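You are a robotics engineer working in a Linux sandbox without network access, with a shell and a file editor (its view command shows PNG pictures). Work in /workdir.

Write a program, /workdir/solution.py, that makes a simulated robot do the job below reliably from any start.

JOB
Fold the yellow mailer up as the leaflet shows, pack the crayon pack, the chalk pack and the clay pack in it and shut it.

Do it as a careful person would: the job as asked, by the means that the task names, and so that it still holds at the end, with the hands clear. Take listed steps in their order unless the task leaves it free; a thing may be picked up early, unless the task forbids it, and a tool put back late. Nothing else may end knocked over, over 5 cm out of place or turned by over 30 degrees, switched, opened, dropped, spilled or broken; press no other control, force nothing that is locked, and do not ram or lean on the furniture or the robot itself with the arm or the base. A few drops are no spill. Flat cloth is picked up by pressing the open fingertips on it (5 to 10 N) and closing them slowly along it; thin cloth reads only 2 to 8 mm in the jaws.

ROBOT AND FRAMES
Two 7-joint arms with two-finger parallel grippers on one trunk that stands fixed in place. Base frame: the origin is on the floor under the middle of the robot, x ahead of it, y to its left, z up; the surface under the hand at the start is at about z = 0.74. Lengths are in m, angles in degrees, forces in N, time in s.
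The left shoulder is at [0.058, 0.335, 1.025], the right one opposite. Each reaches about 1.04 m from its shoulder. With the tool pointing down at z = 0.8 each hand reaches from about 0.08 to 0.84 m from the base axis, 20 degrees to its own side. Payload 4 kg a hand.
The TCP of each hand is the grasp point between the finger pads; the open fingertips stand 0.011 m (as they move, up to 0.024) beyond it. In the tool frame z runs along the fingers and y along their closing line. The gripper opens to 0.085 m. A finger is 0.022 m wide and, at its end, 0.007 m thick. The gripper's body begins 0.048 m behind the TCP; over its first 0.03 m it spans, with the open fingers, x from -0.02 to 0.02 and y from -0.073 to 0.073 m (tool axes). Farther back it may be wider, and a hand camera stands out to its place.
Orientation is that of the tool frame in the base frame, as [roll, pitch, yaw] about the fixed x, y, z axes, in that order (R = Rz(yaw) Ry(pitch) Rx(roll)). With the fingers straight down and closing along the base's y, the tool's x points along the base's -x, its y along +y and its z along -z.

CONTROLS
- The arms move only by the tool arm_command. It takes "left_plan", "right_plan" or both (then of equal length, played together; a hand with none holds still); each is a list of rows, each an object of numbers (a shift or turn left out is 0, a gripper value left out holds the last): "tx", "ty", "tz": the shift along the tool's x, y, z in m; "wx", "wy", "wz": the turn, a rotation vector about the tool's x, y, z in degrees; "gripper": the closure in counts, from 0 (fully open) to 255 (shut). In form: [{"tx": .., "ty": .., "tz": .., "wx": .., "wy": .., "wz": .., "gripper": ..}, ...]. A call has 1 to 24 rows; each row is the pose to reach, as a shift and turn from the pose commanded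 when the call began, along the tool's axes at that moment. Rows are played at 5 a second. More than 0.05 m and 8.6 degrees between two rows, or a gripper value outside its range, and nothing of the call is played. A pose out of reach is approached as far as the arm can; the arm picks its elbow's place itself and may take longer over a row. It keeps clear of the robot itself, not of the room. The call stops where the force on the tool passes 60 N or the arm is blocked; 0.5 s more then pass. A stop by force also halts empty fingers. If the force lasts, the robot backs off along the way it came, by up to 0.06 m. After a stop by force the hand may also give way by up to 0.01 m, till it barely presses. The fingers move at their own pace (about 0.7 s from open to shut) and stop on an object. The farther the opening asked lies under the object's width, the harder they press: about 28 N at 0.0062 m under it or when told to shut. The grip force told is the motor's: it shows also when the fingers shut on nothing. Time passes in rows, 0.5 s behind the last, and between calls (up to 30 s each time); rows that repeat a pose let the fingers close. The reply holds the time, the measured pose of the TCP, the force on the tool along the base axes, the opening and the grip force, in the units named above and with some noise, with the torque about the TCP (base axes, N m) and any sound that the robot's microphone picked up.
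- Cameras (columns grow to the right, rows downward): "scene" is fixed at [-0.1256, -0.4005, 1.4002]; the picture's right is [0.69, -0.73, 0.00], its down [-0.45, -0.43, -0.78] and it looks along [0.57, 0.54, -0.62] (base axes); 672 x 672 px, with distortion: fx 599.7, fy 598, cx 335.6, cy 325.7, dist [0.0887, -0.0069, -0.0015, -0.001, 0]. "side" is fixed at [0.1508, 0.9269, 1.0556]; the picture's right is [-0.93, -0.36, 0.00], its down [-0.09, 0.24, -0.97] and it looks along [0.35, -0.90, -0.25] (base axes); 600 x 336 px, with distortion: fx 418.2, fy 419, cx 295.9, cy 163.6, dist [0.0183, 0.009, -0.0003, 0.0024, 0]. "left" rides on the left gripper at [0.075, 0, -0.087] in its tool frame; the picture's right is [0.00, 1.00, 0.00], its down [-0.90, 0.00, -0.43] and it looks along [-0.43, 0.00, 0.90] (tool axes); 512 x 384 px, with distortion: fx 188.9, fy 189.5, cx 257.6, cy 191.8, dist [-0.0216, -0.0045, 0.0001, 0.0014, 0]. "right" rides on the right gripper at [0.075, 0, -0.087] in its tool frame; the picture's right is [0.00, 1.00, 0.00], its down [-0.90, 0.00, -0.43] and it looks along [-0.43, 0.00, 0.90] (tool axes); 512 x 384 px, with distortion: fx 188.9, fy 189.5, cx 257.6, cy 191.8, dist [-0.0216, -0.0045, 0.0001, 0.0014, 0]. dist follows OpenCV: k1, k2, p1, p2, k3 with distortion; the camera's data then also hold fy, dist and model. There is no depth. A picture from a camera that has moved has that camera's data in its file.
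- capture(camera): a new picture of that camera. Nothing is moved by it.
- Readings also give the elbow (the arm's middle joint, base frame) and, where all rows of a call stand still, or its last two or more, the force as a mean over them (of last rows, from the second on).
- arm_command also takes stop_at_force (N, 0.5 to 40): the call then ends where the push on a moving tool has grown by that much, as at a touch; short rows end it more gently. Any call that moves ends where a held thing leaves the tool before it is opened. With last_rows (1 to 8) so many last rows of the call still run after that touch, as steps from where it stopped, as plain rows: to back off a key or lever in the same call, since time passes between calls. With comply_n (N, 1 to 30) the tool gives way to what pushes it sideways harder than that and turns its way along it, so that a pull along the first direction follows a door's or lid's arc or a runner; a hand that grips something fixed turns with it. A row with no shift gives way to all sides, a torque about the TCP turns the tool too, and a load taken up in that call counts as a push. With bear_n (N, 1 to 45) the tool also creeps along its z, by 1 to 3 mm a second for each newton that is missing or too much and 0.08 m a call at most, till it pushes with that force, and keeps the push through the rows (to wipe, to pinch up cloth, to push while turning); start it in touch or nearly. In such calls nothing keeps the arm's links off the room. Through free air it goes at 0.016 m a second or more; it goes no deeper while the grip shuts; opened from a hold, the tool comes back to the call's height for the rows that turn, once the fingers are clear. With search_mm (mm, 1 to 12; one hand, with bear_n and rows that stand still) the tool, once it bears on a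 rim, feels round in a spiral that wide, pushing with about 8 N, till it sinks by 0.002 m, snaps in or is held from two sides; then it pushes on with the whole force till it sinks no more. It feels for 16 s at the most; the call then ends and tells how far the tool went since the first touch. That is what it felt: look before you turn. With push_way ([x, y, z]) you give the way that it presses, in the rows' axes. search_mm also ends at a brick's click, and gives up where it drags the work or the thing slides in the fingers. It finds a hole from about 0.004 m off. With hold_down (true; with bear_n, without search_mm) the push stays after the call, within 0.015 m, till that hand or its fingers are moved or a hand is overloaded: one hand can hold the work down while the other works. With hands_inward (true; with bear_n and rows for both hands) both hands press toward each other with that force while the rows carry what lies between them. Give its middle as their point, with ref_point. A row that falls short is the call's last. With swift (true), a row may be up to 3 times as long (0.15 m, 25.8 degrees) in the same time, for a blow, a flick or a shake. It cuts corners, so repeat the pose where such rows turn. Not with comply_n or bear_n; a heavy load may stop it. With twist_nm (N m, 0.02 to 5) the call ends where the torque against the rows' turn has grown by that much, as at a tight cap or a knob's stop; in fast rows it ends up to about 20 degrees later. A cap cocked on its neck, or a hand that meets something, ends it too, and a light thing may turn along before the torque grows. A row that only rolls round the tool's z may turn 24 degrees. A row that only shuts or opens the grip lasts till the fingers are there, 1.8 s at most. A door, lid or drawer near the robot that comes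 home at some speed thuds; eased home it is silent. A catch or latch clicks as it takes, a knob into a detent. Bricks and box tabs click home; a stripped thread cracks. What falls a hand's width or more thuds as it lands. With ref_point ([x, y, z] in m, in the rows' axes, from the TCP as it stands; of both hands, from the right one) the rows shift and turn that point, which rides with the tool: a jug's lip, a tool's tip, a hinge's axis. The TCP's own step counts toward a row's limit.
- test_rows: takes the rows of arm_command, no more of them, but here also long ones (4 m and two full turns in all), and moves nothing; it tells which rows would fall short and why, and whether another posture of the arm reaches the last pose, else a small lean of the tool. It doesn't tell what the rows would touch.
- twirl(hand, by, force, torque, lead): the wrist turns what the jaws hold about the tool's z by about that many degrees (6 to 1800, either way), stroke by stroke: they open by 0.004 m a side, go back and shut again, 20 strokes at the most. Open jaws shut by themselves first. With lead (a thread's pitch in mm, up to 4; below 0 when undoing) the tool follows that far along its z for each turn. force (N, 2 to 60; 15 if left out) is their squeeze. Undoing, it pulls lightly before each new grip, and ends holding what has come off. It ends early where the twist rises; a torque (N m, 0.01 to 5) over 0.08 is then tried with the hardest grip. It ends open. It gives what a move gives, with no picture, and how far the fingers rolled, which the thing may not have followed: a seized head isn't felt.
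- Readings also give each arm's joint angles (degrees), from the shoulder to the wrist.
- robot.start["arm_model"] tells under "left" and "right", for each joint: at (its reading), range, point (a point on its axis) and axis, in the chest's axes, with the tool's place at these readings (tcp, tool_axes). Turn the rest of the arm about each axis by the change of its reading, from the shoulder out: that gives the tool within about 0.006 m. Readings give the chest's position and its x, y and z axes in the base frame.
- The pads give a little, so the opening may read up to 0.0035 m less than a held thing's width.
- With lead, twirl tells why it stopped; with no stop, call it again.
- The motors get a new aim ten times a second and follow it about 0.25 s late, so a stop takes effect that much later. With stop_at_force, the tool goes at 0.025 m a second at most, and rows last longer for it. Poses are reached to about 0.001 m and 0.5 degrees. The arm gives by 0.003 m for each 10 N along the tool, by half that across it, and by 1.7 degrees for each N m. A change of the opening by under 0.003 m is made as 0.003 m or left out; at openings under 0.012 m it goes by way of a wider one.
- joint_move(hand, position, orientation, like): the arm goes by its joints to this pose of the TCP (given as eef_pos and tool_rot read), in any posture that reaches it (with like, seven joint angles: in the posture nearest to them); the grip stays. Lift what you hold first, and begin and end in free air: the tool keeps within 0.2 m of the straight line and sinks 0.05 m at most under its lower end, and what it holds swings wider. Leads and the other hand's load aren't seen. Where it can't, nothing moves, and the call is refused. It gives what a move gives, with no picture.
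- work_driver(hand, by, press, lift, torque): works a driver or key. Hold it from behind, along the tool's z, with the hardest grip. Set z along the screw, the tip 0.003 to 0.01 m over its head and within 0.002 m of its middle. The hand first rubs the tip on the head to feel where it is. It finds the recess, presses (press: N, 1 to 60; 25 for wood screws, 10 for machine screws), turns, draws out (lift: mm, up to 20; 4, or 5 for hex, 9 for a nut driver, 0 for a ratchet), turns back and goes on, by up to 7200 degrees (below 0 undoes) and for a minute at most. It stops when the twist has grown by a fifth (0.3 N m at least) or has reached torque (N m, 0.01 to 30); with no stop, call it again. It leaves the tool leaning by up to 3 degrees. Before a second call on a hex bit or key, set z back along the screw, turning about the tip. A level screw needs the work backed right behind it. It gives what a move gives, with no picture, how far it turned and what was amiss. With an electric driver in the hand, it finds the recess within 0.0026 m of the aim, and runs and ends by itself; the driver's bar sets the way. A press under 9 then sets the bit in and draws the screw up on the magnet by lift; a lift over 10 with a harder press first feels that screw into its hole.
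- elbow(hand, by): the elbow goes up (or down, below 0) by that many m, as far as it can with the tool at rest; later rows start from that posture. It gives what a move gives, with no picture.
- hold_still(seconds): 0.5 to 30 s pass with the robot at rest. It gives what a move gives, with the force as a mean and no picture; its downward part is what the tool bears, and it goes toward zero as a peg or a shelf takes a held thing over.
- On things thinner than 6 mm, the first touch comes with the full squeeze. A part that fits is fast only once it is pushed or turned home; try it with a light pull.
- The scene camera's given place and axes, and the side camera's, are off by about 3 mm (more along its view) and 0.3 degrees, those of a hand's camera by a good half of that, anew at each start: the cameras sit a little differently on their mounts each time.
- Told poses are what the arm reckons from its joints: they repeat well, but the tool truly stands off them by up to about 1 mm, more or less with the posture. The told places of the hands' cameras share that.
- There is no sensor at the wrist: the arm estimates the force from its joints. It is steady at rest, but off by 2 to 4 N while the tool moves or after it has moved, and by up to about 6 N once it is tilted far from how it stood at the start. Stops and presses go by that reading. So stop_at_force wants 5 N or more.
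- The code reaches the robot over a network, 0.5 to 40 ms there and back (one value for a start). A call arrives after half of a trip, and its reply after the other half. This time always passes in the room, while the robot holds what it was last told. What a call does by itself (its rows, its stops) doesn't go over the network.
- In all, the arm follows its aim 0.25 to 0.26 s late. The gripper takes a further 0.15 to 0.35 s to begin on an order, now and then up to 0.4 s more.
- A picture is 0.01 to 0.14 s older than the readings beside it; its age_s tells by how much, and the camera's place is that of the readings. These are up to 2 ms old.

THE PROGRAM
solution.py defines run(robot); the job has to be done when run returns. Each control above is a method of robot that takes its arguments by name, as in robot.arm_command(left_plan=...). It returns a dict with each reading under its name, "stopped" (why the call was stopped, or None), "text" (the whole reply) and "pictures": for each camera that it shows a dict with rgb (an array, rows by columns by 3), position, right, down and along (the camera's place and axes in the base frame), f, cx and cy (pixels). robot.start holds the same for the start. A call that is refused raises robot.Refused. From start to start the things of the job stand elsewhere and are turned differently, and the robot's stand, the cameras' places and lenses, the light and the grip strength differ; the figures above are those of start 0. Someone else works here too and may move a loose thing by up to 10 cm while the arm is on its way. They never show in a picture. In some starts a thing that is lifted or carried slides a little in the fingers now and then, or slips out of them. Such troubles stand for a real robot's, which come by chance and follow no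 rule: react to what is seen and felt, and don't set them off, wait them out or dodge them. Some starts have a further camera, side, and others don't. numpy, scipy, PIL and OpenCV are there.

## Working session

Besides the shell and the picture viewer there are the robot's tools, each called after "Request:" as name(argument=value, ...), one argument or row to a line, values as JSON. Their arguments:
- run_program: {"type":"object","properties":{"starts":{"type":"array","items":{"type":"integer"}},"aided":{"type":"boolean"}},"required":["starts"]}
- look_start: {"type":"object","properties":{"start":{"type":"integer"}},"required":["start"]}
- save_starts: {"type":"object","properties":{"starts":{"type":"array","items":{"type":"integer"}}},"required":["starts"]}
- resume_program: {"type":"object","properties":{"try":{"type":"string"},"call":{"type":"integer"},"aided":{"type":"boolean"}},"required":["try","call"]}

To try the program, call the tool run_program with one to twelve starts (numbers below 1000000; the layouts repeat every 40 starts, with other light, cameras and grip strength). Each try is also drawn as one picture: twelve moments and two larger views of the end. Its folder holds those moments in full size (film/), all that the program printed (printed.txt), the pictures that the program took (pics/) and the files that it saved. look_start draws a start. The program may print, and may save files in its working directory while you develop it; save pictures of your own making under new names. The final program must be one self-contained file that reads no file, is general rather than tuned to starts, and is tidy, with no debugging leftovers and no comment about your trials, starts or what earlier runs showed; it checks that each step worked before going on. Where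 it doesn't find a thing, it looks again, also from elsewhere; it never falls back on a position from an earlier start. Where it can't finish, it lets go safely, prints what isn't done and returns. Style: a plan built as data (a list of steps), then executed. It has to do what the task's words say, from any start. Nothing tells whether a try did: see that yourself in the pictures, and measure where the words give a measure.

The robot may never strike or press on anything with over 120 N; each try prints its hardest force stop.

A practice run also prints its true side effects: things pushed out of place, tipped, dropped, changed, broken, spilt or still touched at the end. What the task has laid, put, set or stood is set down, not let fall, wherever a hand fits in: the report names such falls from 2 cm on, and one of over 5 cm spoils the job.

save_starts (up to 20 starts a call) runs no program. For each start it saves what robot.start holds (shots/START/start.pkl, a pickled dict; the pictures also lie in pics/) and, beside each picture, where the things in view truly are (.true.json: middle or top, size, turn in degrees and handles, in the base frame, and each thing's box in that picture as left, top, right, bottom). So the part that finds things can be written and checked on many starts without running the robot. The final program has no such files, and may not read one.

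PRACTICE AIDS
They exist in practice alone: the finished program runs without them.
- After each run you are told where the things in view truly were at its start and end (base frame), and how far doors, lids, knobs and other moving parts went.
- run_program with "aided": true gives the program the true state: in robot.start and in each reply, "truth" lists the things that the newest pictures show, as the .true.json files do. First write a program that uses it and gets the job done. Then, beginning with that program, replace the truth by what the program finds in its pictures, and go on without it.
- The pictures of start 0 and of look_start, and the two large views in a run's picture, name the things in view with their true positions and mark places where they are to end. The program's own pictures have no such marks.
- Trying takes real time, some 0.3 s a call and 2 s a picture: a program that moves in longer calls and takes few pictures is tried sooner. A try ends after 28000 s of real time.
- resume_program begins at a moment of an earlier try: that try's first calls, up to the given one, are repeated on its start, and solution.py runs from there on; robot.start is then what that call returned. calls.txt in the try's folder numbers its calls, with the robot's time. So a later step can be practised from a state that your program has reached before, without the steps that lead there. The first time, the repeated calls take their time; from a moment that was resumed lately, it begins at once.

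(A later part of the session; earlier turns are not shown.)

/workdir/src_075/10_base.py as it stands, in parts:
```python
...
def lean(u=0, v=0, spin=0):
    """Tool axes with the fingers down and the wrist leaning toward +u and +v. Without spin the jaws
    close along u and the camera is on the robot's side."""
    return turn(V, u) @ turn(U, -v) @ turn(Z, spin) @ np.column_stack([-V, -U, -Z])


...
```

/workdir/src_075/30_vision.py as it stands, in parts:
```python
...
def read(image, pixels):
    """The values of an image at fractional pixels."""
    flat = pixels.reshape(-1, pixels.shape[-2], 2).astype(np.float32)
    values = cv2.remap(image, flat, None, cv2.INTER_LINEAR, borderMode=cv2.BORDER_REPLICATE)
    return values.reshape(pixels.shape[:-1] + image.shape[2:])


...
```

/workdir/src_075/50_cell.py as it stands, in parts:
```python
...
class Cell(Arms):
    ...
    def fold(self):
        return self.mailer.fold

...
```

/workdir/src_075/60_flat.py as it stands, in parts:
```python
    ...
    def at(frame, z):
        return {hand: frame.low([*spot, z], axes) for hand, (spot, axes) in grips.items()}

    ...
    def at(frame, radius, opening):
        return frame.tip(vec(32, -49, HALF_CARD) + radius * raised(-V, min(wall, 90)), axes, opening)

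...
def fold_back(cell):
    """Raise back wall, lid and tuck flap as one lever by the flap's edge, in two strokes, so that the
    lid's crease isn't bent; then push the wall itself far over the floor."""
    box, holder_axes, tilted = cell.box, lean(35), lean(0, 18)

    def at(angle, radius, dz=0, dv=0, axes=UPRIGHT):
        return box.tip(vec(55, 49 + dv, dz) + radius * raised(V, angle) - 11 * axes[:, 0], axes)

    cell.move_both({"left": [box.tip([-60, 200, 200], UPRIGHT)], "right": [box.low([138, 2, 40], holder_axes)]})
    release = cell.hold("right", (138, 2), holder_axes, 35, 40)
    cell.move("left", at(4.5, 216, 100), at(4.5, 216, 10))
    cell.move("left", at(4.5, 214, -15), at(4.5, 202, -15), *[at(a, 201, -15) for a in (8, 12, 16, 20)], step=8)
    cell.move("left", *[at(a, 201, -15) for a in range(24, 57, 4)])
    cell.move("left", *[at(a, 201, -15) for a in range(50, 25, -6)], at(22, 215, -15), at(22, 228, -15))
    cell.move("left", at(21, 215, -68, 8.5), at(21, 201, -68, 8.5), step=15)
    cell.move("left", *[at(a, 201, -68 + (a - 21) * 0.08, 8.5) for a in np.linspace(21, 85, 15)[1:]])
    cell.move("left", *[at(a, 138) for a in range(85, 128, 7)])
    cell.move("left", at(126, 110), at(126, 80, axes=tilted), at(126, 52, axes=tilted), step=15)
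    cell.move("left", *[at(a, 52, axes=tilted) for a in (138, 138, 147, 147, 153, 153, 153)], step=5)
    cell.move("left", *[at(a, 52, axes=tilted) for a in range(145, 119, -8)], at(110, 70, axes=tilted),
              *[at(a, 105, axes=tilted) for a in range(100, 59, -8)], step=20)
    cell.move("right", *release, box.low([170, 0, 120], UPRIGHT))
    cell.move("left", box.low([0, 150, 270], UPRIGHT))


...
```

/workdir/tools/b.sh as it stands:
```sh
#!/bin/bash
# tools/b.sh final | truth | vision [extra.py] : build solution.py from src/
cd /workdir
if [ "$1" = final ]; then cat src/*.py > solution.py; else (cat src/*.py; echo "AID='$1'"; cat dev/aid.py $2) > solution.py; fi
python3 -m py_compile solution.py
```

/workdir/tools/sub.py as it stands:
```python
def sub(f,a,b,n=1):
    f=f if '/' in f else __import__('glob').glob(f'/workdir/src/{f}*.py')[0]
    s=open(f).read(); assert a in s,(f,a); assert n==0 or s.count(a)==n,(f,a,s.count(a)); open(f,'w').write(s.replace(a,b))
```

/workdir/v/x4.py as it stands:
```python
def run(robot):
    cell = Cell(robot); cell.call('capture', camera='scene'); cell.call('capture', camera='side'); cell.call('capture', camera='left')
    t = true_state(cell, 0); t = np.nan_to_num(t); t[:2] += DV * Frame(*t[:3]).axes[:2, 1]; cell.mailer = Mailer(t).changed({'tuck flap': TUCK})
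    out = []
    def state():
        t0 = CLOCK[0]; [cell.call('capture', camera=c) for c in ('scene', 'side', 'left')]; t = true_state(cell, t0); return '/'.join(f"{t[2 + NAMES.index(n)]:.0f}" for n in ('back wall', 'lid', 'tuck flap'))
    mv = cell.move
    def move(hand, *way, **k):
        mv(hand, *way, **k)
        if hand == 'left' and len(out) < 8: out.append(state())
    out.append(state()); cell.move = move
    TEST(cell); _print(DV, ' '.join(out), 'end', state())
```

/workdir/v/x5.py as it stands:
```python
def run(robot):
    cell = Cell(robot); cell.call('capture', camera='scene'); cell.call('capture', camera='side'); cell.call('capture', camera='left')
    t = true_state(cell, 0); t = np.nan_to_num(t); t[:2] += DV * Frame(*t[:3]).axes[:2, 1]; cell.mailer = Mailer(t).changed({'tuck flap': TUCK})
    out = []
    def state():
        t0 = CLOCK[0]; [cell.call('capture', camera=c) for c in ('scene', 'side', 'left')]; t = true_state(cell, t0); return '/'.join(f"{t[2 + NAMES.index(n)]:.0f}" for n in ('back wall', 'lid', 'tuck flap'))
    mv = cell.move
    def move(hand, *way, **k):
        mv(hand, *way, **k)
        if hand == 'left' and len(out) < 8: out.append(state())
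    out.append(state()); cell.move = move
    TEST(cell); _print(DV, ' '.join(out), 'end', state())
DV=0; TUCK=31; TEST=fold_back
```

Request:
resume_program(
  try="075_start192",
  call=131,
  aided=true,
)

```text
start 192: the program ran to its end; ended at 206 s after 47 calls; force stops 0; side effects: none; picture: runs/077_start192/film.png
truly, at the start (base frame, m): yellow mailer middle [0.321, 0.157, 0.741], turned -91.0 degrees; crayon pack middle [0.309, -0.165, 0.753], turned -81.0 degrees; yellow mailer inside top [0.325, 0.157, 0.743], turned -91.0 degrees; chalk pack middle [0.389, -0.158, 0.753], turned -90.0 degrees; clay pack middle [0.469, -0.151, 0.753], turned -82.0 degrees; yellow mailer tuck flap middle [0.549, 0.153, 0.741], turned to -0.0 degrees (shut 90.0, open 0.0); yellow mailer lid middle [0.476, 0.155, 0.741], turned to -0.0 degrees (shut 90.0, open 0.0); mailer leaflet middle [0.728, 0.193, 0.873], turned -102.0 degrees; yellow mailer left lid wing middle [0.478, 0.258, 0.741], turned to 0.0 degrees (shut 90.0, open 0.0); green plug middle [0.477, -0.327, 0.746], turned -90.0 degrees; yellow mailer back wall middle [0.399, 0.156, 0.741], turned to -0.0 degrees (shut 90.0, open 0.0); yellow mailer right lid wing middle [0.474, 0.051, 0.741], turned to 0.0 degrees (shut 90.0, open 0.0); green plug middle [0.477, -0.353, 0.746], turned -90.0 degrees; yellow mailer left back ear middle [0.399, 0.267, 0.741], turned to 0.0 degrees (shut 90.0, open 0.0); art goods tray middle [0.389, -0.158, 0.747], turned -85.0 degrees; blue plug middle [0.477, -0.387, 0.746], turned -90.0 degrees
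truly, at the end (base frame, m): yellow mailer middle [0.413, 0.202, 0.741], turned -94.0 degrees; crayon pack middle [0.309, -0.165, 0.753], turned -81.0 degrees; yellow mailer inside top [0.417, 0.202, 0.743], turned -94.0 degrees; chalk pack middle [0.389, -0.158, 0.753], turned -90.0 degrees; clay pack middle [0.469, -0.151, 0.753], turned -82.0 degrees; yellow mailer right lid wing middle [0.479, 0.094, 0.845], turned to 0.3 degrees (shut 90.0, open 0.0); yellow mailer right inner wall middle [0.401, 0.017, 0.754], turned to 23.4 degrees (shut 90.0, open 0.0); yellow mailer tuck flap middle [0.488, 0.197, 0.916], turned to 30.7 degrees (shut 90.0, open 0.0); yellow mailer right back ear middle [0.462, 0.087, 0.768], turned to -4.0 degrees (shut 90.0, open 0.0); yellow mailer right wall top middle [0.403, 0.047, 0.742], turned to 1.1 degrees (shut 90.0, open 0.0); yellow mailer right front ear middle [0.346, 0.095, 0.768], turned to -9.8 degrees (shut 90.0, open 0.0); yellow mailer right outer wall middle [0.405, 0.079, 0.741], turned to -0.0 degrees (shut 90.0, open 0.0); yellow mailer lid middle [0.486, 0.197, 0.845], turned to 0.7 degrees (shut 90.0, open 0.0); yellow mailer back wall middle [0.469, 0.198, 0.77], turned to 76.9 degrees (shut 90.0, open 0.0); yellow mailer front wall middle [0.357, 0.206, 0.77], turned to 74.6 degrees (shut 90.0, open 0.0); yellow mailer left lid wing middle [0.492, 0.3, 0.845], turned to 0.1 degrees (shut 90.0, open 0.0)
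truly, parts that move: yellow mailer tuck flap turns from 90 (shut) to 0 (open) degrees: -0 at the start, -0 to 49.5 on the way, 30.7 at the end; yellow mailer lid turns from 90 (shut) to 0 (open) degrees: -0 at the start, -0 to 14 on the way, 0.7 at the end; yellow mailer left lid wing turns from 90 (shut) to 0 (open) degrees: 0 at the start, 0 to 0.1 on the way, 0.1 at the end; yellow mailer back wall turns from 90 (shut) to 0 (open) degrees: -0 at the start, -0 to 144.8 on the way, 76.9 at the end; yellow mailer right lid wing turns from 90 (shut) to 0 (open) degrees: 0 at the start, 0 to 0.3 on the way, 0.3 at the end; yellow mailer left back ear turns from 90 (shut) to 0 (open) degrees: 0 at the start, -15.6 to 0 on the way, -4 at the end; yellow mailer right inner wall turns from 90 (shut) to 0 (open) degrees: 23.4 at the start, 23.4 to 23.4 on the way, 23.4 at the end; yellow mailer left inner wall turns from 90 (shut) to 0 (open) degrees: 22.8 at the start, 22.8 to 22.8 on the way, 22.8 at the end
0 nan/nan/nan 0/-0/31 6/5/35 32/14/50 11/1/31 11/1/31 75/10/31 124/8/31 end 77/1/31
```

```bash
cd /workdir; (cat v/x4.py; echo "DV=1.5; TUCK=31; TEST=fold_back") > v/x5.py; tools/b.sh vision v/x5.py
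```

```text
(no output)
```

Request:
resume_program(
  try="075_start192",
  call=131,
  aided=true,
)

```text
start 192: the program ran to its end; ended at 205 s after 46 calls; force stops 0; side effects: none; picture: runs/078_start192/film.png
truly, at the start (base frame, m): yellow mailer middle [0.321, 0.157, 0.741], turned -91.0 degrees; crayon pack middle [0.309, -0.165, 0.753], turned -81.0 degrees; yellow mailer inside top [0.325, 0.157, 0.743], turned -91.0 degrees; chalk pack middle [0.389, -0.158, 0.753], turned -90.0 degrees; clay pack middle [0.469, -0.151, 0.753], turned -82.0 degrees; yellow mailer tuck flap middle [0.549, 0.153, 0.741], turned to -0.0 degrees (shut 90.0, open 0.0); yellow mailer lid middle [0.476, 0.155, 0.741], turned to -0.0 degrees (shut 90.0, open 0.0); mailer leaflet middle [0.728, 0.193, 0.873], turned -102.0 degrees; yellow mailer left lid wing middle [0.478, 0.258, 0.741], turned to 0.0 degrees (shut 90.0, open 0.0); green plug middle [0.477, -0.327, 0.746], turned -90.0 degrees; yellow mailer back wall middle [0.399, 0.156, 0.741], turned to -0.0 degrees (shut 90.0, open 0.0); yellow mailer right lid wing middle [0.474, 0.051, 0.741], turned to 0.0 degrees (shut 90.0, open 0.0); green plug middle [0.477, -0.353, 0.746], turned -90.0 degrees; yellow mailer left back ear middle [0.399, 0.267, 0.741], turned to 0.0 degrees (shut 90.0, open 0.0); art goods tray middle [0.389, -0.158, 0.747], turned -85.0 degrees; blue plug middle [0.477, -0.387, 0.746], turned -90.0 degrees
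truly, at the end (base frame, m): yellow mailer middle [0.413, 0.202, 0.742], turned -94.0 degrees; crayon pack middle [0.309, -0.165, 0.753], turned -81.0 degrees; yellow mailer inside top [0.417, 0.202, 0.743], turned -94.0 degrees; chalk pack middle [0.389, -0.158, 0.753], turned -90.0 degrees; clay pack middle [0.469, -0.151, 0.753], turned -82.0 degrees; yellow mailer right inner wall middle [0.4, 0.017, 0.754], turned to 23.4 degrees (shut 90.0, open 0.0); yellow mailer right wall top middle [0.402, 0.047, 0.742], turned to 1.2 degrees (shut 90.0, open 0.0); yellow mailer right front ear middle [0.346, 0.096, 0.768], turned to -9.8 degrees (shut 90.0, open 0.0); yellow mailer right outer wall middle [0.405, 0.08, 0.741], turned to -0.0 degrees (shut 90.0, open 0.0); yellow mailer right back ear middle [0.482, 0.086, 0.742], turned to 0.1 degrees (shut 90.0, open 0.0); yellow mailer right lid wing middle [0.548, 0.089, 0.775], turned to 0.3 degrees (shut 90.0, open 0.0); yellow mailer tuck flap middle [0.597, 0.19, 0.832], turned to 30.8 degrees (shut 90.0, open 0.0); yellow mailer front wall middle [0.356, 0.206, 0.77], turned to 74.6 degrees (shut 90.0, open 0.0); yellow mailer back wall middle [0.491, 0.197, 0.742], turned to 0.9 degrees (shut 90.0, open 0.0); art goods tray middle [0.389, -0.158, 0.747], turned -85.0 degrees; yellow mailer lid middle [0.555, 0.193, 0.775], turned to 41.8 degrees (shut 90.0, open 0.0)
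truly, parts that move: yellow mailer tuck flap turns from 90 (shut) to 0 (open) degrees: -0 at the start, -0 to 40.1 on the way, 30.8 at the end; yellow mailer lid turns from 90 (shut) to 0 (open) degrees: -0 at the start, -0 to 81.9 on the way, 41.8 at the end; yellow mailer left lid wing turns from 90 (shut) to 0 (open) degrees: 0 at the start, 0 to 0.1 on the way, 0 at the end; yellow mailer back wall turns from 90 (shut) to 0 (open) degrees: -0 at the start, -0 to 11.3 on the way, 0.9 at the end; yellow mailer right lid wing turns from 90 (shut) to 0 (open) degrees: 0 at the start, 0 to 0.3 on the way, 0.3 at the end; yellow mailer left back ear turns from 90 (shut) to 0 (open) degrees: 0 at the start, 0 to 0 on the way, 0 at the end; yellow mailer right inner wall turns from 90 (shut) to 0 (open) degrees: 23.4 at the start, 23.4 to 23.4 on the way, 23.4 at the end; yellow mailer left inner wall turns from 90 (shut) to 0 (open) degrees: 22.8 at the start, 22.8 to 22.8 on the way, 22.8 at the end
1.5 nan/nan/nan 0/-0/31 5/5/36 1/1/30 1/1/30 1/1/34 11/82/40 1/42/nan end 1/42/31
```

```bash
cd /workdir; python3 - <<'E'
exec(open('tools/sub.py').read())
sub('60','''    box, holder_axes, tilted = cell.box, lean(35), lean(0, 18)
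''','''    box, holder_axes, tilted = cell.box, lean(35), lean(0, 18)
    lever = 201 - 0.35 * max(0, cell.fold["tuck flap"] - 21)  # a steeper flap makes it shorter
''')
sub('60','''at(4.5, 202, -15), *[at(a, 201, -15) for a in (8, 12, 16, 20)], step=8)
    cell.move("left", *[at(a, 201, -15) for a in range(24, 57, 4)])
    cell.move("left", *[at(a, 201, -15) for a in range(50, 25, -6)], at(22, 215, -15), at(22, 228, -15))
    cell.move("left", at(21, 215, -68, 8.5), at(21, 201, -68, 8.5), step=15)
    cell.move("left", *[at(a, 201, -68 +''','''at(4.5, lever + 1, -15), *[at(a, lever, -15) for a in (8, 12, 16, 20)], step=8)
    cell.move("left", *[at(a, lever, -15) for a in range(24, 57, 4)])
    cell.move("left", *[at(a, lever, -15) for a in range(50, 25, -6)], at(22, 215, -15), at(22, 228, -15))
    cell.move("left", at(21, 215, -68, 8.5), at(21, lever, -68, 8.5), step=15)
    cell.move("left", *[at(a, lever, -68 +''')
E
awk 'length>120' src/*.py; tools/b.sh vision v/x5.py
```

```text
(no output)
```

Request:
resume_program(
  try="075_start192",
  call=131,
  aided=true,
)

```text
start 192: the program ran to its end; ended at 206 s after 46 calls; force stops 0; side effects: none; picture: runs/079_start192/film.png
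truly, at the start (base frame, m): yellow mailer middle [0.321, 0.157, 0.741], turned -91.0 degrees; crayon pack middle [0.309, -0.165, 0.753], turned -81.0 degrees; yellow mailer inside top [0.325, 0.157, 0.743], turned -91.0 degrees; chalk pack middle [0.389, -0.158, 0.753], turned -90.0 degrees; clay pack middle [0.469, -0.151, 0.753], turned -82.0 degrees; yellow mailer tuck flap middle [0.549, 0.153, 0.741], turned to -0.0 degrees (shut 90.0, open 0.0); yellow mailer lid middle [0.476, 0.155, 0.741], turned to -0.0 degrees (shut 90.0, open 0.0); mailer leaflet middle [0.728, 0.193, 0.873], turned -102.0 degrees; yellow mailer left lid wing middle [0.478, 0.258, 0.741], turned to 0.0 degrees (shut 90.0, open 0.0); green plug middle [0.477, -0.327, 0.746], turned -90.0 degrees; yellow mailer back wall middle [0.399, 0.156, 0.741], turned to -0.0 degrees (shut 90.0, open 0.0); yellow mailer right lid wing middle [0.474, 0.051, 0.741], turned to 0.0 degrees (shut 90.0, open 0.0); green plug middle [0.477, -0.353, 0.746], turned -90.0 degrees; yellow mailer left back ear middle [0.399, 0.267, 0.741], turned to 0.0 degrees (shut 90.0, open 0.0); art goods tray middle [0.389, -0.158, 0.747], turned -85.0 degrees; blue plug middle [0.477, -0.387, 0.746], turned -90.0 degrees
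truly, at the end (base frame, m): yellow mailer middle [0.413, 0.202, 0.742], turned -94.0 degrees; crayon pack middle [0.309, -0.165, 0.753], turned -81.0 degrees; yellow mailer inside top [0.417, 0.202, 0.743], turned -94.0 degrees; chalk pack middle [0.389, -0.158, 0.753], turned -90.0 degrees; clay pack middle [0.469, -0.151, 0.753], turned -82.0 degrees; yellow mailer right lid wing middle [0.48, 0.094, 0.845], turned to 0.3 degrees (shut 90.0, open 0.0); yellow mailer right inner wall middle [0.401, 0.017, 0.754], turned to 23.4 degrees (shut 90.0, open 0.0); yellow mailer tuck flap middle [0.49, 0.197, 0.916], turned to 30.7 degrees (shut 90.0, open 0.0); yellow mailer right back ear middle [0.462, 0.087, 0.768], turned to -3.1 degrees (shut 90.0, open 0.0); yellow mailer right wall top middle [0.403, 0.047, 0.742], turned to 1.1 degrees (shut 90.0, open 0.0); yellow mailer right front ear middle [0.346, 0.096, 0.768], turned to -9.8 degrees (shut 90.0, open 0.0); yellow mailer right outer wall middle [0.405, 0.079, 0.741], turned to -0.0 degrees (shut 90.0, open 0.0); yellow mailer lid middle [0.487, 0.197, 0.845], turned to 0.5 degrees (shut 90.0, open 0.0); yellow mailer back wall middle [0.469, 0.198, 0.77], turned to 76.3 degrees (shut 90.0, open 0.0); yellow mailer front wall middle [0.356, 0.206, 0.77], turned to 74.6 degrees (shut 90.0, open 0.0); yellow mailer left lid wing middle [0.494, 0.3, 0.845], turned to 0.1 degrees (shut 90.0, open 0.0)
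truly, parts that move: yellow mailer tuck flap turns from 90 (shut) to 0 (open) degrees: -0 at the start, -0 to 48.3 on the way, 30.7 at the end; yellow mailer lid turns from 90 (shut) to 0 (open) degrees: -0 at the start, -0 to 13.7 on the way, 0.5 at the end; yellow mailer left lid wing turns from 90 (shut) to 0 (open) degrees: 0 at the start, 0 to 0.1 on the way, 0.1 at the end; yellow mailer back wall turns from 90 (shut) to 0 (open) degrees: -0 at the start, -0 to 144.3 on the way, 76.3 at the end; yellow mailer right lid wing turns from 90 (shut) to 0 (open) degrees: 0 at the start, 0 to 0.3 on the way, 0.3 at the end; yellow mailer left back ear turns from 90 (shut) to 0 (open) degrees: 0 at the start, -14.4 to 0 on the way, -3 at the end; yellow mailer right inner wall turns from 90 (shut) to 0 (open) degrees: 23.4 at the start, 23.4 to 23.4 on the way, 23.4 at the end; yellow mailer left inner wall turns from 90 (shut) to 0 (open) degrees: 22.8 at the start, 22.8 to 22.8 on the way, 22.8 at the end
1.5 nan/nan/nan 0/-0/31 6/6/37 33/14/48 11/1/31 10/1/33 74/10/31 124/8/31 end 76/0/31
```

```bash
cd /workdir; (cat v/x4.py; echo "DV=-1.5; TUCK=33; TEST=fold_back") > v/x5.py; tools/b.sh vision v/x5.py
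```

```text
(no output)
```

Request:
resume_program(
  try="075_start192",
  call=131,
  aided=true,
)

```text
start 192: the program ran to its end; ended at 206 s after 47 calls; force stops 0; side effects: none; picture: runs/080_start192/film.png
truly, at the start (base frame, m): yellow mailer middle [0.321, 0.157, 0.741], turned -91.0 degrees; crayon pack middle [0.309, -0.165, 0.753], turned -81.0 degrees; yellow mailer inside top [0.325, 0.157, 0.743], turned -91.0 degrees; chalk pack middle [0.389, -0.158, 0.753], turned -90.0 degrees; clay pack middle [0.469, -0.151, 0.753], turned -82.0 degrees; yellow mailer tuck flap middle [0.549, 0.153, 0.741], turned to -0.0 degrees (shut 90.0, open 0.0); yellow mailer lid middle [0.476, 0.155, 0.741], turned to -0.0 degrees (shut 90.0, open 0.0); mailer leaflet middle [0.728, 0.193, 0.873], turned -102.0 degrees; yellow mailer left lid wing middle [0.478, 0.258, 0.741], turned to 0.0 degrees (shut 90.0, open 0.0); green plug middle [0.477, -0.327, 0.746], turned -90.0 degrees; yellow mailer back wall middle [0.399, 0.156, 0.741], turned to -0.0 degrees (shut 90.0, open 0.0); yellow mailer right lid wing middle [0.474, 0.051, 0.741], turned to 0.0 degrees (shut 90.0, open 0.0); green plug middle [0.477, -0.353, 0.746], turned -90.0 degrees; yellow mailer left back ear middle [0.399, 0.267, 0.741], turned to 0.0 degrees (shut 90.0, open 0.0); art goods tray middle [0.389, -0.158, 0.747], turned -85.0 degrees; blue plug middle [0.477, -0.387, 0.746], turned -90.0 degrees
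truly, at the end (base frame, m): yellow mailer middle [0.413, 0.202, 0.742], turned -94.0 degrees; crayon pack middle [0.309, -0.165, 0.753], turned -81.0 degrees; yellow mailer inside top [0.417, 0.202, 0.743], turned -94.0 degrees; chalk pack middle [0.389, -0.158, 0.753], turned -90.0 degrees; clay pack middle [0.469, -0.151, 0.753], turned -82.0 degrees; yellow mailer right lid wing middle [0.478, 0.094, 0.845], turned to 0.3 degrees (shut 90.0, open 0.0); yellow mailer right inner wall middle [0.401, 0.017, 0.754], turned to 23.4 degrees (shut 90.0, open 0.0); yellow mailer tuck flap middle [0.486, 0.197, 0.916], turned to 30.7 degrees (shut 90.0, open 0.0); yellow mailer right back ear middle [0.463, 0.087, 0.768], turned to -5.0 degrees (shut 90.0, open 0.0); yellow mailer right wall top middle [0.403, 0.046, 0.742], turned to 1.1 degrees (shut 90.0, open 0.0); yellow mailer right front ear middle [0.346, 0.095, 0.768], turned to -9.8 degrees (shut 90.0, open 0.0); yellow mailer right outer wall middle [0.405, 0.079, 0.741], turned to -0.0 degrees (shut 90.0, open 0.0); yellow mailer lid middle [0.485, 0.197, 0.846], turned to 0.7 degrees (shut 90.0, open 0.0); yellow mailer back wall middle [0.469, 0.198, 0.77], turned to 77.4 degrees (shut 90.0, open 0.0); yellow mailer front wall middle [0.357, 0.206, 0.77], turned to 74.6 degrees (shut 90.0, open 0.0); yellow mailer left lid wing middle [0.492, 0.3, 0.845], turned to 0.1 degrees (shut 90.0, open 0.0)
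truly, parts that move: yellow mailer tuck flap turns from 90 (shut) to 0 (open) degrees: -0 at the start, -0 to 47.5 on the way, 30.7 at the end; yellow mailer lid turns from 90 (shut) to 0 (open) degrees: -0 at the start, -0 to 13.7 on the way, 0.7 at the end; yellow mailer left lid wing turns from 90 (shut) to 0 (open) degrees: 0 at the start, 0 to 0.1 on the way, 0.1 at the end; yellow mailer back wall turns from 90 (shut) to 0 (open) degrees: -0 at the start, -0 to 145.1 on the way, 77.4 at the end; yellow mailer right lid wing turns from 90 (shut) to 0 (open) degrees: 0 at the start, 0 to 0.3 on the way, 0.3 at the end; yellow mailer left back ear turns from 90 (shut) to 0 (open) degrees: 0 at the start, -16.6 to 0 on the way, -5 at the end; yellow mailer right inner wall turns from 90 (shut) to 0 (open) degrees: 23.4 at the start, 23.4 to 23.4 on the way, 23.4 at the end; yellow mailer left inner wall turns from 90 (shut) to 0 (open) degrees: 22.8 at the start, 22.8 to 22.8 on the way, 22.8 at the end
-1.5 nan/nan/nan -0/-0/31 7/6/40 35/14/48 12/1/31 10/1/41 76/10/31 124/8/31 end 77/1/31
```

```bash
cd /workdir; tools/b.sh final; cp solution.py solution_081.py; cp -r src src_081; diff solution_075.py solution.py; grep -n "open(\|pickle\|truth\|TRUTH" solution.py
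```

```text
990a991
>     lever = 201 - 0.35 * max(0, cell.fold["tuck flap"] - 21)  # a steeper flap makes it shorter
998,1002c999,1003
<     cell.move("left", at(4.5, 214, -15), at(4.5, 202, -15), *[at(a, 201, -15) for a in (8, 12, 16, 20)], step=8)
<     cell.move("left", *[at(a, 201, -15) for a in range(24, 57, 4)])
<     cell.move("left", *[at(a, 201, -15) for a in range(50, 25, -6)], at(22, 215, -15), at(22, 228, -15))
<     cell.move("left", at(21, 215, -68, 8.5), at(21, 201, -68, 8.5), step=15)
<     cell.move("left", *[at(a, 201, -68 + (a - 21) * 0.08, 8.5) for a in np.linspace(21, 85, 15)[1:]])
---
>     cell.move("left", at(4.5, 214, -15), at(4.5, lever + 1, -15), *[at(a, lever, -15) for a in (8, 12, 16, 20)], step=8)
>     cell.move("left", *[at(a, lever, -15) for a in range(24, 57, 4)])
>     cell.move("left", *[at(a, lever, -15) for a in range(50, 25, -6)], at(22, 215, -15), at(22, 228, -15))
>     cell.move("left", at(21, 215, -68, 8.5), at(21, lever, -68, 8.5), step=15)
>     cell.move("left", *[at(a, lever, -68 + (a - 21) * 0.08, 8.5) for a in np.linspace(21, 85, 15)[1:]])
```

Request:
run_program(
  starts=[213,214,215,216,217,218,219,220,221,222,223,232],
)

```text
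start 213: the program ran to its end; ended at 762 s after 483 calls; force stops 0; side effects: none; picture: runs/081_start213/film.png
truly, at the start (base frame, m): yellow mailer middle [0.412, 0.083, 0.741], turned -73.0 degrees; crayon pack middle [0.406, -0.277, 0.753], turned -77.0 degrees; yellow mailer inside top [0.416, 0.084, 0.743], turned -73.0 degrees; chalk pack middle [0.485, -0.264, 0.753], turned -86.0 degrees; clay pack middle [0.564, -0.252, 0.753], turned -78.0 degrees; art goods tray middle [0.485, -0.264, 0.747], turned -81.0 degrees; green plug middle [0.577, -0.427, 0.746], turned -90.0 degrees; green plug middle [0.577, -0.453, 0.746], turned -90.0 degrees; yellow mailer lid middle [0.561, 0.128, 0.741], turned to -0.0 degrees (shut 90.0, open 0.0); yellow mailer back wall middle [0.488, 0.106, 0.741], turned to -0.0 degrees (shut 90.0, open 0.0); yellow mailer right lid wing middle [0.591, 0.029, 0.741], turned to 0.0 degrees (shut 90.0, open 0.0); yellow mailer right back ear middle [0.518, -0.001, 0.741], turned to 0.0 degrees (shut 90.0, open 0.0); yellow mailer tuck flap middle [0.631, 0.15, 0.741], turned to -0.0 degrees (shut 90.0, open 0.0); blue plug middle [0.577, -0.487, 0.746], turned -90.0 degrees; yellow mailer left lid wing middle [0.531, 0.227, 0.741], turned to 0.0 degrees (shut 90.0, open 0.0); yellow mailer left back ear middle [0.454, 0.212, 0.741], turned to 0.0 degrees (shut 90.0, open 0.0)
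truly, at the end (base frame, m): yellow mailer middle [0.465, 0.134, 0.741], turned -95.0 degrees; crayon pack middle [0.472, 0.181, 0.751], turned -6.0 degrees; yellow mailer inside top [0.469, 0.133, 0.743], turned -95.0 degrees; chalk pack middle [0.465, 0.084, 0.751], turned 1.0 degrees; clay pack middle [0.467, 0.132, 0.751], turned -5.0 degrees; yellow mailer left wall top middle [0.473, 0.223, 0.8], turned to 94.4 degrees (shut 90.0, open 0.0); yellow mailer right wall top middle [0.457, 0.044, 0.8], turned to 93.9 degrees (shut 90.0, open 0.0); yellow mailer left lid wing middle [0.473, 0.214, 0.777], turned to 93.9 degrees (shut 90.0, open 0.0); yellow mailer right lid wing middle [0.459, 0.053, 0.777], turned to 93.3 degrees (shut 90.0, open 0.0); yellow mailer left outer wall middle [0.473, 0.227, 0.771], turned to 89.6 degrees (shut 90.0, open 0.0); yellow mailer left front ear middle [0.444, 0.226, 0.77], turned to 89.4 degrees (shut 90.0, open 0.0); yellow mailer left inner wall middle [0.472, 0.22, 0.771], turned to 84.8 degrees (shut 90.0, open 0.0); yellow mailer right outer wall middle [0.457, 0.04, 0.771], turned to 89.6 degrees (shut 90.0, open 0.0); yellow mailer right front ear middle [0.429, 0.046, 0.77], turned to 89.4 degrees (shut 90.0, open 0.0); yellow mailer right inner wall middle [0.458, 0.048, 0.771], turned to 85.4 degrees (shut 90.0, open 0.0); yellow mailer left back ear middle [0.499, 0.221, 0.769], turned to 89.4 degrees (shut 90.0, open 0.0)
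truly, parts that move: yellow mailer lid turns from 90 (shut) to 0 (open) degrees: -0 at the start, -12.7 to 91.5 on the way, 91.5 at the end; yellow mailer back wall turns from 90 (shut) to 0 (open) degrees: -0 at the start, -0 to 144.6 on the way, 91.3 at the end; yellow mailer right lid wing turns from 90 (shut) to 0 (open) degrees: 0 at the start, 0 to 172 on the way, 93.3 at the end; yellow mailer right back ear turns from 90 (shut) to 0 (open) degrees: 0 at the start, -15.3 to 172 on the way, 89.4 at the end; yellow mailer tuck flap turns from 90 (shut) to 0 (open) degrees: -0 at the start, -0 to 121.7 on the way, 88.1 at the end; yellow mailer left lid wing turns from 90 (shut) to 0 (open) degrees: 0 at the start, 0 to 172 on the way, 93.9 at the end; yellow mailer left back ear turns from 90 (shut) to 0 (open) degrees: 0 at the start, -15.2 to 172 on the way, 89.4 at the end; yellow mailer left inner wall turns from 90 (shut) to 0 (open) degrees: -0 at the start, -0.1 to 109.4 on the way, 84.8 at the end
Done: lay the blank straight
Done: crease the right inner wall
Done: crease the left inner wall
Done: crease the tuck flap
Done: bring the front wall onto the table
Done: crease the front wall
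Done: fold the front wall up
Done: bring the tuck flap within reach
Done: fold the back wall up
Done: bring the sides within reach
Done: fold the right front ear in
Done: fold the right back ear in
Done: fold the left front ear in
Done: fold the left back ear in
Done: push the walls upright
Done: roll the right side over
Done: lock the right side
Done: roll the left side over
Done: lock the left side
Done: press the sides' tops flat
Done: turn the wrists back
Done: bring the box near the packs
Done: fold the right wing in
Done: fold the left wing in
Done: pack the crayon pack
Done: push the crayon pack aside
Done: pack the chalk pack
Done: push the chalk pack aside
Done: pack the clay pack
Done: turn the wrists back
Done: fold the tuck flap
Done: shut the lid

start 214: the program ran to its end; ended at 738 s after 471 calls; force stops 0; side effects: none; picture: runs/081_start214/film.png
truly, at the start (base frame, m): yellow mailer middle [0.358, 0.163, 0.741], turned -75.0 degrees; crayon pack middle [0.372, -0.209, 0.753], turned -78.0 degrees; yellow mailer inside top [0.362, 0.164, 0.743], turned -75.0 degrees; chalk pack middle [0.451, -0.197, 0.753], turned -87.0 degrees; clay pack middle [0.53, -0.185, 0.753], turned -79.0 degrees; yellow mailer lid middle [0.508, 0.202, 0.741], turned to -0.0 degrees (shut 90.0, open 0.0); yellow mailer right lid wing middle [0.534, 0.102, 0.741], turned to 0.0 degrees (shut 90.0, open 0.0); yellow mailer tuck flap middle [0.579, 0.221, 0.741], turned to -0.0 degrees (shut 90.0, open 0.0); yellow mailer back wall middle [0.434, 0.183, 0.741], turned to -0.0 degrees (shut 90.0, open 0.0); yellow mailer right back ear middle [0.46, 0.075, 0.741], turned to 0.0 degrees (shut 90.0, open 0.0); yellow mailer left lid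 wing middle [0.482, 0.302, 0.741], turned to 0.0 degrees (shut 90.0, open 0.0); art goods tray middle [0.451, -0.197, 0.747], turned -82.0 degrees; yellow mailer left back ear middle [0.404, 0.29, 0.741], turned to 0.0 degrees (shut 90.0, open 0.0); yellow mailer right outer wall middle [0.389, 0.044, 0.741], turned to -0.0 degrees (shut 90.0, open 0.0); yellow mailer right wall top middle [0.397, 0.012, 0.741], turned to -0.0 degrees (shut 90.0, open 0.0); yellow mailer left outer wall middle [0.327, 0.282, 0.741], turned to -0.0 degrees (shut 90.0, open 0.0)
truly, at the end (base frame, m): yellow mailer middle [0.463, 0.132, 0.741], turned -94.0 degrees; crayon pack middle [0.466, 0.181, 0.751], turned -7.0 degrees; yellow mailer inside top [0.466, 0.132, 0.743], turned -94.0 degrees; chalk pack middle [0.46, 0.082, 0.751], turned -4.0 degrees; clay pack middle [0.465, 0.13, 0.751], turned -4.0 degrees; yellow mailer left wall top middle [0.469, 0.222, 0.8], turned to 94.3 degrees (shut 90.0, open 0.0); yellow mailer right wall top middle [0.456, 0.042, 0.8], turned to 94.0 degrees (shut 90.0, open 0.0); yellow mailer left lid wing middle [0.47, 0.212, 0.777], turned to 93.8 degrees (shut 90.0, open 0.0); yellow mailer right lid wing middle [0.458, 0.051, 0.777], turned to 93.2 degrees (shut 90.0, open 0.0); yellow mailer left outer wall middle [0.469, 0.225, 0.771], turned to 89.6 degrees (shut 90.0, open 0.0); yellow mailer left front ear middle [0.441, 0.224, 0.77], turned to 89.4 degrees (shut 90.0, open 0.0); yellow mailer left inner wall middle [0.469, 0.218, 0.771], turned to 85.0 degrees (shut 90.0, open 0.0); yellow mailer right outer wall middle [0.456, 0.039, 0.771], turned to 89.6 degrees (shut 90.0, open 0.0); yellow mailer right front ear middle [0.428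, 0.044, 0.77], turned to 89.4 degrees (shut 90.0, open 0.0); yellow mailer right inner wall middle [0.456, 0.046, 0.771], turned to 85.3 degrees (shut 90.0, open 0.0); yellow mailer left back ear middle [0.496, 0.22, 0.769], turned to 89.4 degrees (shut 90.0, open 0.0)
truly, parts that move: yellow mailer lid turns from 90 (shut) to 0 (open) degrees: -0 at the start, -12.9 to 91.5 on the way, 91.5 at the end; yellow mailer right lid wing turns from 90 (shut) to 0 (open) degrees: 0 at the start, 0 to 172 on the way, 93.2 at the end; yellow mailer tuck flap turns from 90 (shut) to 0 (open) degrees: -0 at the start, -0 to 117.5 on the way, 88.1 at the end; yellow mailer back wall turns from 90 (shut) to 0 (open) degrees: -0 at the start, -0 to 144.9 on the way, 91.3 at the end; yellow mailer right back ear turns from 90 (shut) to 0 (open) degrees: 0 at the start, -16.1 to 172 on the way, 89.4 at the end; yellow mailer left lid wing turns from 90 (shut) to 0 (open) degrees: 0 at the start, 0 to 172 on the way, 93.8 at the end; yellow mailer left back ear turns from 90 (shut) to 0 (open) degrees: 0 at the start, -16 to 172 on the way, 89.4 at the end; yellow mailer right outer wall turns from 90 (shut) to 0 (open) degrees: -0 at the start, -0.1 to 96.6 on the way, 89.6 at the end
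Done: lay the blank straight
Done: crease the right inner wall
Done: crease the left inner wall
Done: crease the tuck flap
Done: bring the front wall onto the table
Done: crease the front wall
Done: fold the front wall up
Done: bring the tuck flap within reach
Done: fold the back wall up
Done: bring the sides within reach
Done: fold the right front ear in
Done: fold the right back ear in
Done: fold the left front ear in
Done: fold the left back ear in
Done: push the walls upright
Done: roll the right side over
Done: lock the right side
Done: roll the left side over
Done: lock the left side
Done: press the sides' tops flat
Done: turn the wrists back
Done: bring the box near the packs
Done: fold the right wing in
Done: fold the left wing in
Done: pack the crayon pack
Done: push the crayon pack aside
Done: pack the chalk pack
Done: push the chalk pack aside
Done: pack the clay pack
Done: turn the wrists back
Done: fold the tuck flap
Done: shut the lid

start 215: the program ran to its end; ended at 726 s after 470 calls; force stops 0; side effects: none; picture: runs/081_start215/film.png
truly, at the start (base frame, m): yellow mailer middle [0.361, 0.084, 0.741], turned -110.0 degrees; crayon pack middle [0.344, -0.243, 0.753], turned -82.0 degrees; yellow mailer inside top [0.365, 0.082, 0.743], turned -110.0 degrees; chalk pack middle [0.424, -0.238, 0.753], turned -91.0 degrees; clay pack middle [0.504, -0.233, 0.753], turned -83.0 degrees; art goods tray middle [0.424, -0.238, 0.747], turned -86.0 degrees; yellow mailer lid middle [0.508, 0.031, 0.741], turned to -0.0 degrees (shut 90.0, open 0.0); yellow mailer left lid wing middle [0.542, 0.129, 0.741], turned to 0.0 degrees (shut 90.0, open 0.0); mailer leaflet middle [0.759, 0.076, 0.873], turned -86.0 degrees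; yellow mailer tuck flap middle [0.576, 0.006, 0.741], turned to -0.0 degrees (shut 90.0, open 0.0); yellow mailer back wall middle [0.435, 0.057, 0.741], turned to -0.0 degrees (shut 90.0, open 0.0); yellow mailer left back ear middle [0.471, 0.162, 0.741], turned to 0.0 degrees (shut 90.0, open 0.0); green plug middle [0.527, -0.427, 0.746], turned -90.0 degrees; yellow mailer right lid wing middle [0.472, -0.066, 0.741], turned to 0.0 degrees (shut 90.0, open 0.0); green plug middle [0.527, -0.453, 0.746], turned -90.0 degrees; yellow mailer left outer wall middle [0.403, 0.199, 0.741], turned to -0.0 degrees (shut 90.0, open 0.0)
truly, at the end (base frame, m): yellow mailer middle [0.468, 0.132, 0.741], turned -95.0 degrees; crayon pack middle [0.475, 0.181, 0.751], turned -7.0 degrees; yellow mailer inside top [0.472, 0.132, 0.743], turned -95.0 degrees; chalk pack middle [0.463, 0.083, 0.751], turned -8.0 degrees; clay pack middle [0.471, 0.133, 0.751], turned -7.0 degrees; yellow mailer left wall top middle [0.476, 0.222, 0.8], turned to 94.2 degrees (shut 90.0, open 0.0); yellow mailer right wall top middle [0.46, 0.043, 0.8], turned to 94.0 degrees (shut 90.0, open 0.0); yellow mailer left lid wing middle [0.477, 0.213, 0.777], turned to 93.8 degrees (shut 90.0, open 0.0); yellow mailer right lid wing middle [0.462, 0.052, 0.777], turned to 93.5 degrees (shut 90.0, open 0.0); yellow mailer left outer wall middle [0.477, 0.226, 0.771], turned to 89.6 degrees (shut 90.0, open 0.0); yellow mailer left front ear middle [0.448, 0.225, 0.77], turned to 89.4 degrees (shut 90.0, open 0.0); yellow mailer right outer wall middle [0.46, 0.039, 0.771], turned to 89.6 degrees (shut 90.0, open 0.0); yellow mailer left inner wall middle [0.476, 0.218, 0.771], turned to 85.1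 degrees (shut 90.0, open 0.0); yellow mailer right front ear middle [0.432, 0.045, 0.77], turned to 89.4 degrees (shut 90.0, open 0.0); yellow mailer right inner wall middle [0.46, 0.046, 0.771], turned to 85.3 degrees (shut 90.0, open 0.0); yellow mailer left back ear middle [0.503, 0.22, 0.769], turned to 89.4 degrees (shut 90.0, open 0.0)
truly, parts that move: yellow mailer lid turns from 90 (shut) to 0 (open) degrees: -0 at the start, -12.7 to 91.5 on the way, 91.5 at the end; yellow mailer left lid wing turns from 90 (shut) to 0 (open) degrees: 0 at the start, 0 to 172 on the way, 93.8 at the end; yellow mailer tuck flap turns from 90 (shut) to 0 (open) degrees: -0 at the start, -0 to 121.1 on the way, 88.1 at the end; yellow mailer back wall turns from 90 (shut) to 0 (open) degrees: -0 at the start, -0 to 144.5 on the way, 91.3 at the end; yellow mailer left back ear turns from 90 (shut) to 0 (open) degrees: 0 at the start, -14.8 to 172 on the way, 89.4 at the end; yellow mailer right lid wing turns from 90 (shut) to 0 (open) degrees: 0 at the start, 0 to 172 on the way, 93.5 at the end; yellow mailer left outer wall turns from 90 (shut) to 0 (open) degrees: -0 at the start, -0.1 to 90.5 on the way, 89.6 at the end; yellow mailer left inner wall turns from 90 (shut) to 0 (open) degrees: -0 at the start, -0.1 to 109.3 on the way, 85.1 at the end
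Done: lay the blank straight
Done: crease the right inner wall
Done: crease the left inner wall
Done: crease the tuck flap
Done: bring the front wall onto the table
Done: crease the front wall
Done: fold the front wall up
Done: bring the tuck flap within reach
Done: fold the back wall up
Done: bring the sides within reach
Done: fold the right front ear in
Done: fold the right back ear in
Done: fold the left front ear in
Done: fold the left back ear in
Done: push the walls upright
Done: roll the right side over
Done: lock the right side
Done: roll the left side over
Done: lock the left side
Done: press the sides' tops flat
Done: turn the wrists back
Done: bring the box near the packs
Done: fold the right wing in
Done: fold the left wing in
Done: pack the crayon pack
Done: push the crayon pack aside
Done: pack the chalk pack
Done: push the chalk pack aside
Done: pack the clay pack
Done: turn the wrists back
Done: fold the tuck flap
Done: shut the lid

start 216: the program ran to its end; ended at 702 s after 458 calls; force stops 0; side effects: none; picture: runs/081_start216/film.png
truly, at the start (base frame, m): yellow mailer middle [0.383, 0.182, 0.741], turned -110.0 degrees; crayon pack middle [0.425, -0.146, 0.753], turned -77.0 degrees; yellow mailer inside top [0.386, 0.181, 0.743], turned -110.0 degrees; chalk pack middle [0.504, -0.134, 0.753], turned -86.0 degrees; clay pack middle [0.583, -0.122, 0.753], turned -78.0 degrees; yellow mailer back wall middle [0.456, 0.155, 0.741], turned to -0.0 degrees (shut 90.0, open 0.0); yellow mailer left back ear middle [0.493, 0.26, 0.741], turned to 0.0 degrees (shut 90.0, open 0.0); yellow mailer lid middle [0.529, 0.129, 0.741], turned to -0.0 degrees (shut 90.0, open 0.0); yellow mailer front wall middle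 [0.309, 0.209, 0.741], turned to 0.0 degrees (shut 90.0, open 0.0); yellow mailer left outer wall middle [0.425, 0.298, 0.741], turned to -0.0 degrees (shut 90.0, open 0.0); yellow mailer right back ear middle [0.417, 0.051, 0.741], turned to 0.0 degrees (shut 90.0, open 0.0); art goods tray middle [0.504, -0.134, 0.747], turned -81.0 degrees; yellow mailer right outer wall middle [0.34, 0.067, 0.741], turned to -0.0 degrees (shut 90.0, open 0.0); yellow mailer left lid wing middle [0.564, 0.226, 0.741], turned to 0.0 degrees (shut 90.0, open 0.0); yellow mailer left wall top middle [0.436, 0.329, 0.741], turned to -0.0 degrees (shut 90.0, open 0.0); yellow mailer left front ear middle [0.348, 0.313, 0.741], turned to -0.0 degrees (shut 90.0, open 0.0)
truly, at the end (base frame, m): yellow mailer middle [0.466, 0.131, 0.741], turned -95.0 degrees; crayon pack middle [0.47, 0.18, 0.751], turned -6.0 degrees; yellow mailer inside top [0.47, 0.131, 0.743], turned -95.0 degrees; chalk pack middle [0.463, 0.08, 0.751], turned -6.0 degrees; clay pack middle [0.466, 0.131, 0.751], turned -5.0 degrees; yellow mailer left wall top middle [0.474, 0.221, 0.8], turned to 94.3 degrees (shut 90.0, open 0.0); yellow mailer right wall top middle [0.459, 0.041, 0.8], turned to 94.0 degrees (shut 90.0, open 0.0); yellow mailer left lid wing middle [0.475, 0.211, 0.777], turned to 93.7 degrees (shut 90.0, open 0.0); yellow mailer right lid wing middle [0.461, 0.05, 0.777], turned to 93.4 degrees (shut 90.0, open 0.0); yellow mailer left outer wall middle [0.474, 0.224, 0.771], turned to 89.6 degrees (shut 90.0, open 0.0); yellow mailer left front ear middle [0.446, 0.223, 0.77], turned to 89.4 degrees (shut 90.0, open 0.0); yellow mailer right outer wall middle [0.458, 0.038, 0.771],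 turned to 89.5 degrees (shut 90.0, open 0.0); yellow mailer left inner wall middle [0.474, 0.217, 0.771], turned to 85.0 degrees (shut 90.0, open 0.0); yellow mailer right front ear middle [0.431, 0.044, 0.77], turned to 89.4 degrees (shut 90.0, open 0.0); yellow mailer right inner wall middle [0.459, 0.045, 0.771], turned to 85.3 degrees (shut 90.0, open 0.0); yellow mailer left back ear middle [0.501, 0.218, 0.769], turned to 89.4 degrees (shut 90.0, open 0.0)
truly, parts that move: yellow mailer back wall turns from 90 (shut) to 0 (open) degrees: -0 at the start, -0 to 144.4 on the way, 91.3 at the end; yellow mailer left back ear turns from 90 (shut) to 0 (open) degrees: 0 at the start, -14.6 to 172 on the way, 89.4 at the end; yellow mailer lid turns from 90 (shut) to 0 (open) degrees: -0 at the start, -12.1 to 91.5 on the way, 91.5 at the end; yellow mailer front wall turns from 90 (shut) to 0 (open) degrees: 0 at the start, 0 to 146.5 on the way, 89.1 at the end; yellow mailer left outer wall turns from 90 (shut) to 0 (open) degrees: -0 at the start, -0.1 to 90.4 on the way, 89.6 at the end; yellow mailer right back ear turns from 90 (shut) to 0 (open) degrees: 0 at the start, -14.7 to 172 on the way, 89.4 at the end; yellow mailer right outer wall turns from 90 (shut) to 0 (open) degrees: -0 at the start, -0.1 to 96.4 on the way, 89.5 at the end; yellow mailer left lid wing turns from 90 (shut) to 0 (open) degrees: 0 at the start, 0 to 172 on the way, 93.7 at the end
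Done: lay the blank straight
Done: crease the right inner wall
Done: crease the left inner wall
Done: crease the tuck flap
Done: bring the front wall onto the table
Done: crease the front wall
Done: fold the front wall up
Done: bring the tuck flap within reach
Done: fold the back wall up
Done: bring the sides within reach
Done: fold the right front ear in
Done: fold the right back ear in
Done: fold the left front ear in
Done: fold the left back ear in
Done: push the walls upright
Done: roll the right side over
Done: lock the right side
Done: roll the left side over
Done: lock the left side
Done: press the sides' tops flat
Done: turn the wrists back
Done: bring the box near the packs
Done: fold the right wing in
Done: fold the left wing in
Done: pack the crayon pack
Done: push the crayon pack aside
Done: pack the chalk pack
Done: push the chalk pack aside
Done: pack the clay pack
Done: turn the wrists back
Done: fold the tuck flap
Done: shut the lid

start 217: the program ran to its end; ended at 746 s after 479 calls; force stops 0; side effects: none; picture: runs/081_start217/film.png
truly, at the start (base frame, m): yellow mailer middle [0.403, 0.196, 0.741], turned -77.0 degrees; crayon pack middle [0.424, -0.139, 0.753], turned -97.0 degrees; yellow mailer inside top [0.406, 0.197, 0.743], turned -77.0 degrees; chalk pack middle [0.503, -0.154, 0.753], turned -106.0 degrees; clay pack middle [0.581, -0.169, 0.753], turned -98.0 degrees; yellow mailer left back ear middle [0.452, 0.322, 0.741], turned to 0.0 degrees (shut 90.0, open 0.0); yellow mailer back wall middle [0.479, 0.215, 0.741], turned to -0.0 degrees (shut 90.0, open 0.0); yellow mailer left lid wing middle [0.53, 0.333, 0.741], turned to 0.0 degrees (shut 90.0, open 0.0); yellow mailer left outer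 wall middle [0.374, 0.316, 0.741], turned to -0.0 degrees (shut 90.0, open 0.0); yellow mailer lid middle [0.554, 0.232, 0.741], turned to -0.0 degrees (shut 90.0, open 0.0); yellow mailer left wall top middle [0.366, 0.348, 0.741], turned to -0.0 degrees (shut 90.0, open 0.0); art goods tray middle [0.503, -0.154, 0.747], turned -101.0 degrees; yellow mailer left inner wall middle [0.359, 0.379, 0.741], turned to -0.0 degrees (shut 90.0, open 0.0); yellow mailer tuck flap middle [0.625, 0.249, 0.741], turned to -0.0 degrees (shut 90.0, open 0.0); yellow mailer left front ear middle [0.302, 0.287, 0.741], turned to -0.0 degrees (shut 90.0, open 0.0); yellow mailer front wall middle [0.326, 0.178, 0.741], turned to 0.0 degrees (shut 90.0, open 0.0)
truly, at the end (base frame, m): yellow mailer middle [0.467, 0.131, 0.741], turned -94.0 degrees; crayon pack middle [0.475, 0.178, 0.751], turned -10.0 degrees; yellow mailer inside top [0.471, 0.13, 0.743], turned -94.0 degrees; chalk pack middle [0.468, 0.079, 0.751], turned -1.0 degrees; clay pack middle [0.472, 0.129, 0.751], turned -5.0 degrees; yellow mailer left wall top middle [0.474, 0.221, 0.8], turned to 94.3 degrees (shut 90.0, open 0.0); yellow mailer right wall top middle [0.461, 0.041, 0.8], turned to 94.2 degrees (shut 90.0, open 0.0); yellow mailer left lid wing middle [0.475, 0.211, 0.777], turned to 93.8 degrees (shut 90.0, open 0.0); yellow mailer left outer wall middle [0.474, 0.224, 0.771], turned to 89.6 degrees (shut 90.0, open 0.0); yellow mailer right lid wing middle [0.463, 0.05, 0.777], turned to 93.4 degrees (shut 90.0, open 0.0); yellow mailer left front ear middle [0.446, 0.223, 0.77], turned to 89.4 degrees (shut 90.0, open 0.0); yellow mailer left inner wall middle [0.474, 0.217, 0.771], turned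 to 85.0 degrees (shut 90.0, open 0.0); yellow mailer right outer wall middle [0.46, 0.037, 0.771], turned to 89.5 degrees (shut 90.0, open 0.0); yellow mailer right front ear middle [0.433, 0.043, 0.77], turned to 89.4 degrees (shut 90.0, open 0.0); yellow mailer right inner wall middle [0.461, 0.045, 0.771], turned to 85.1 degrees (shut 90.0, open 0.0); yellow mailer left back ear middle [0.501, 0.219, 0.769], turned to 89.4 degrees (shut 90.0, open 0.0)
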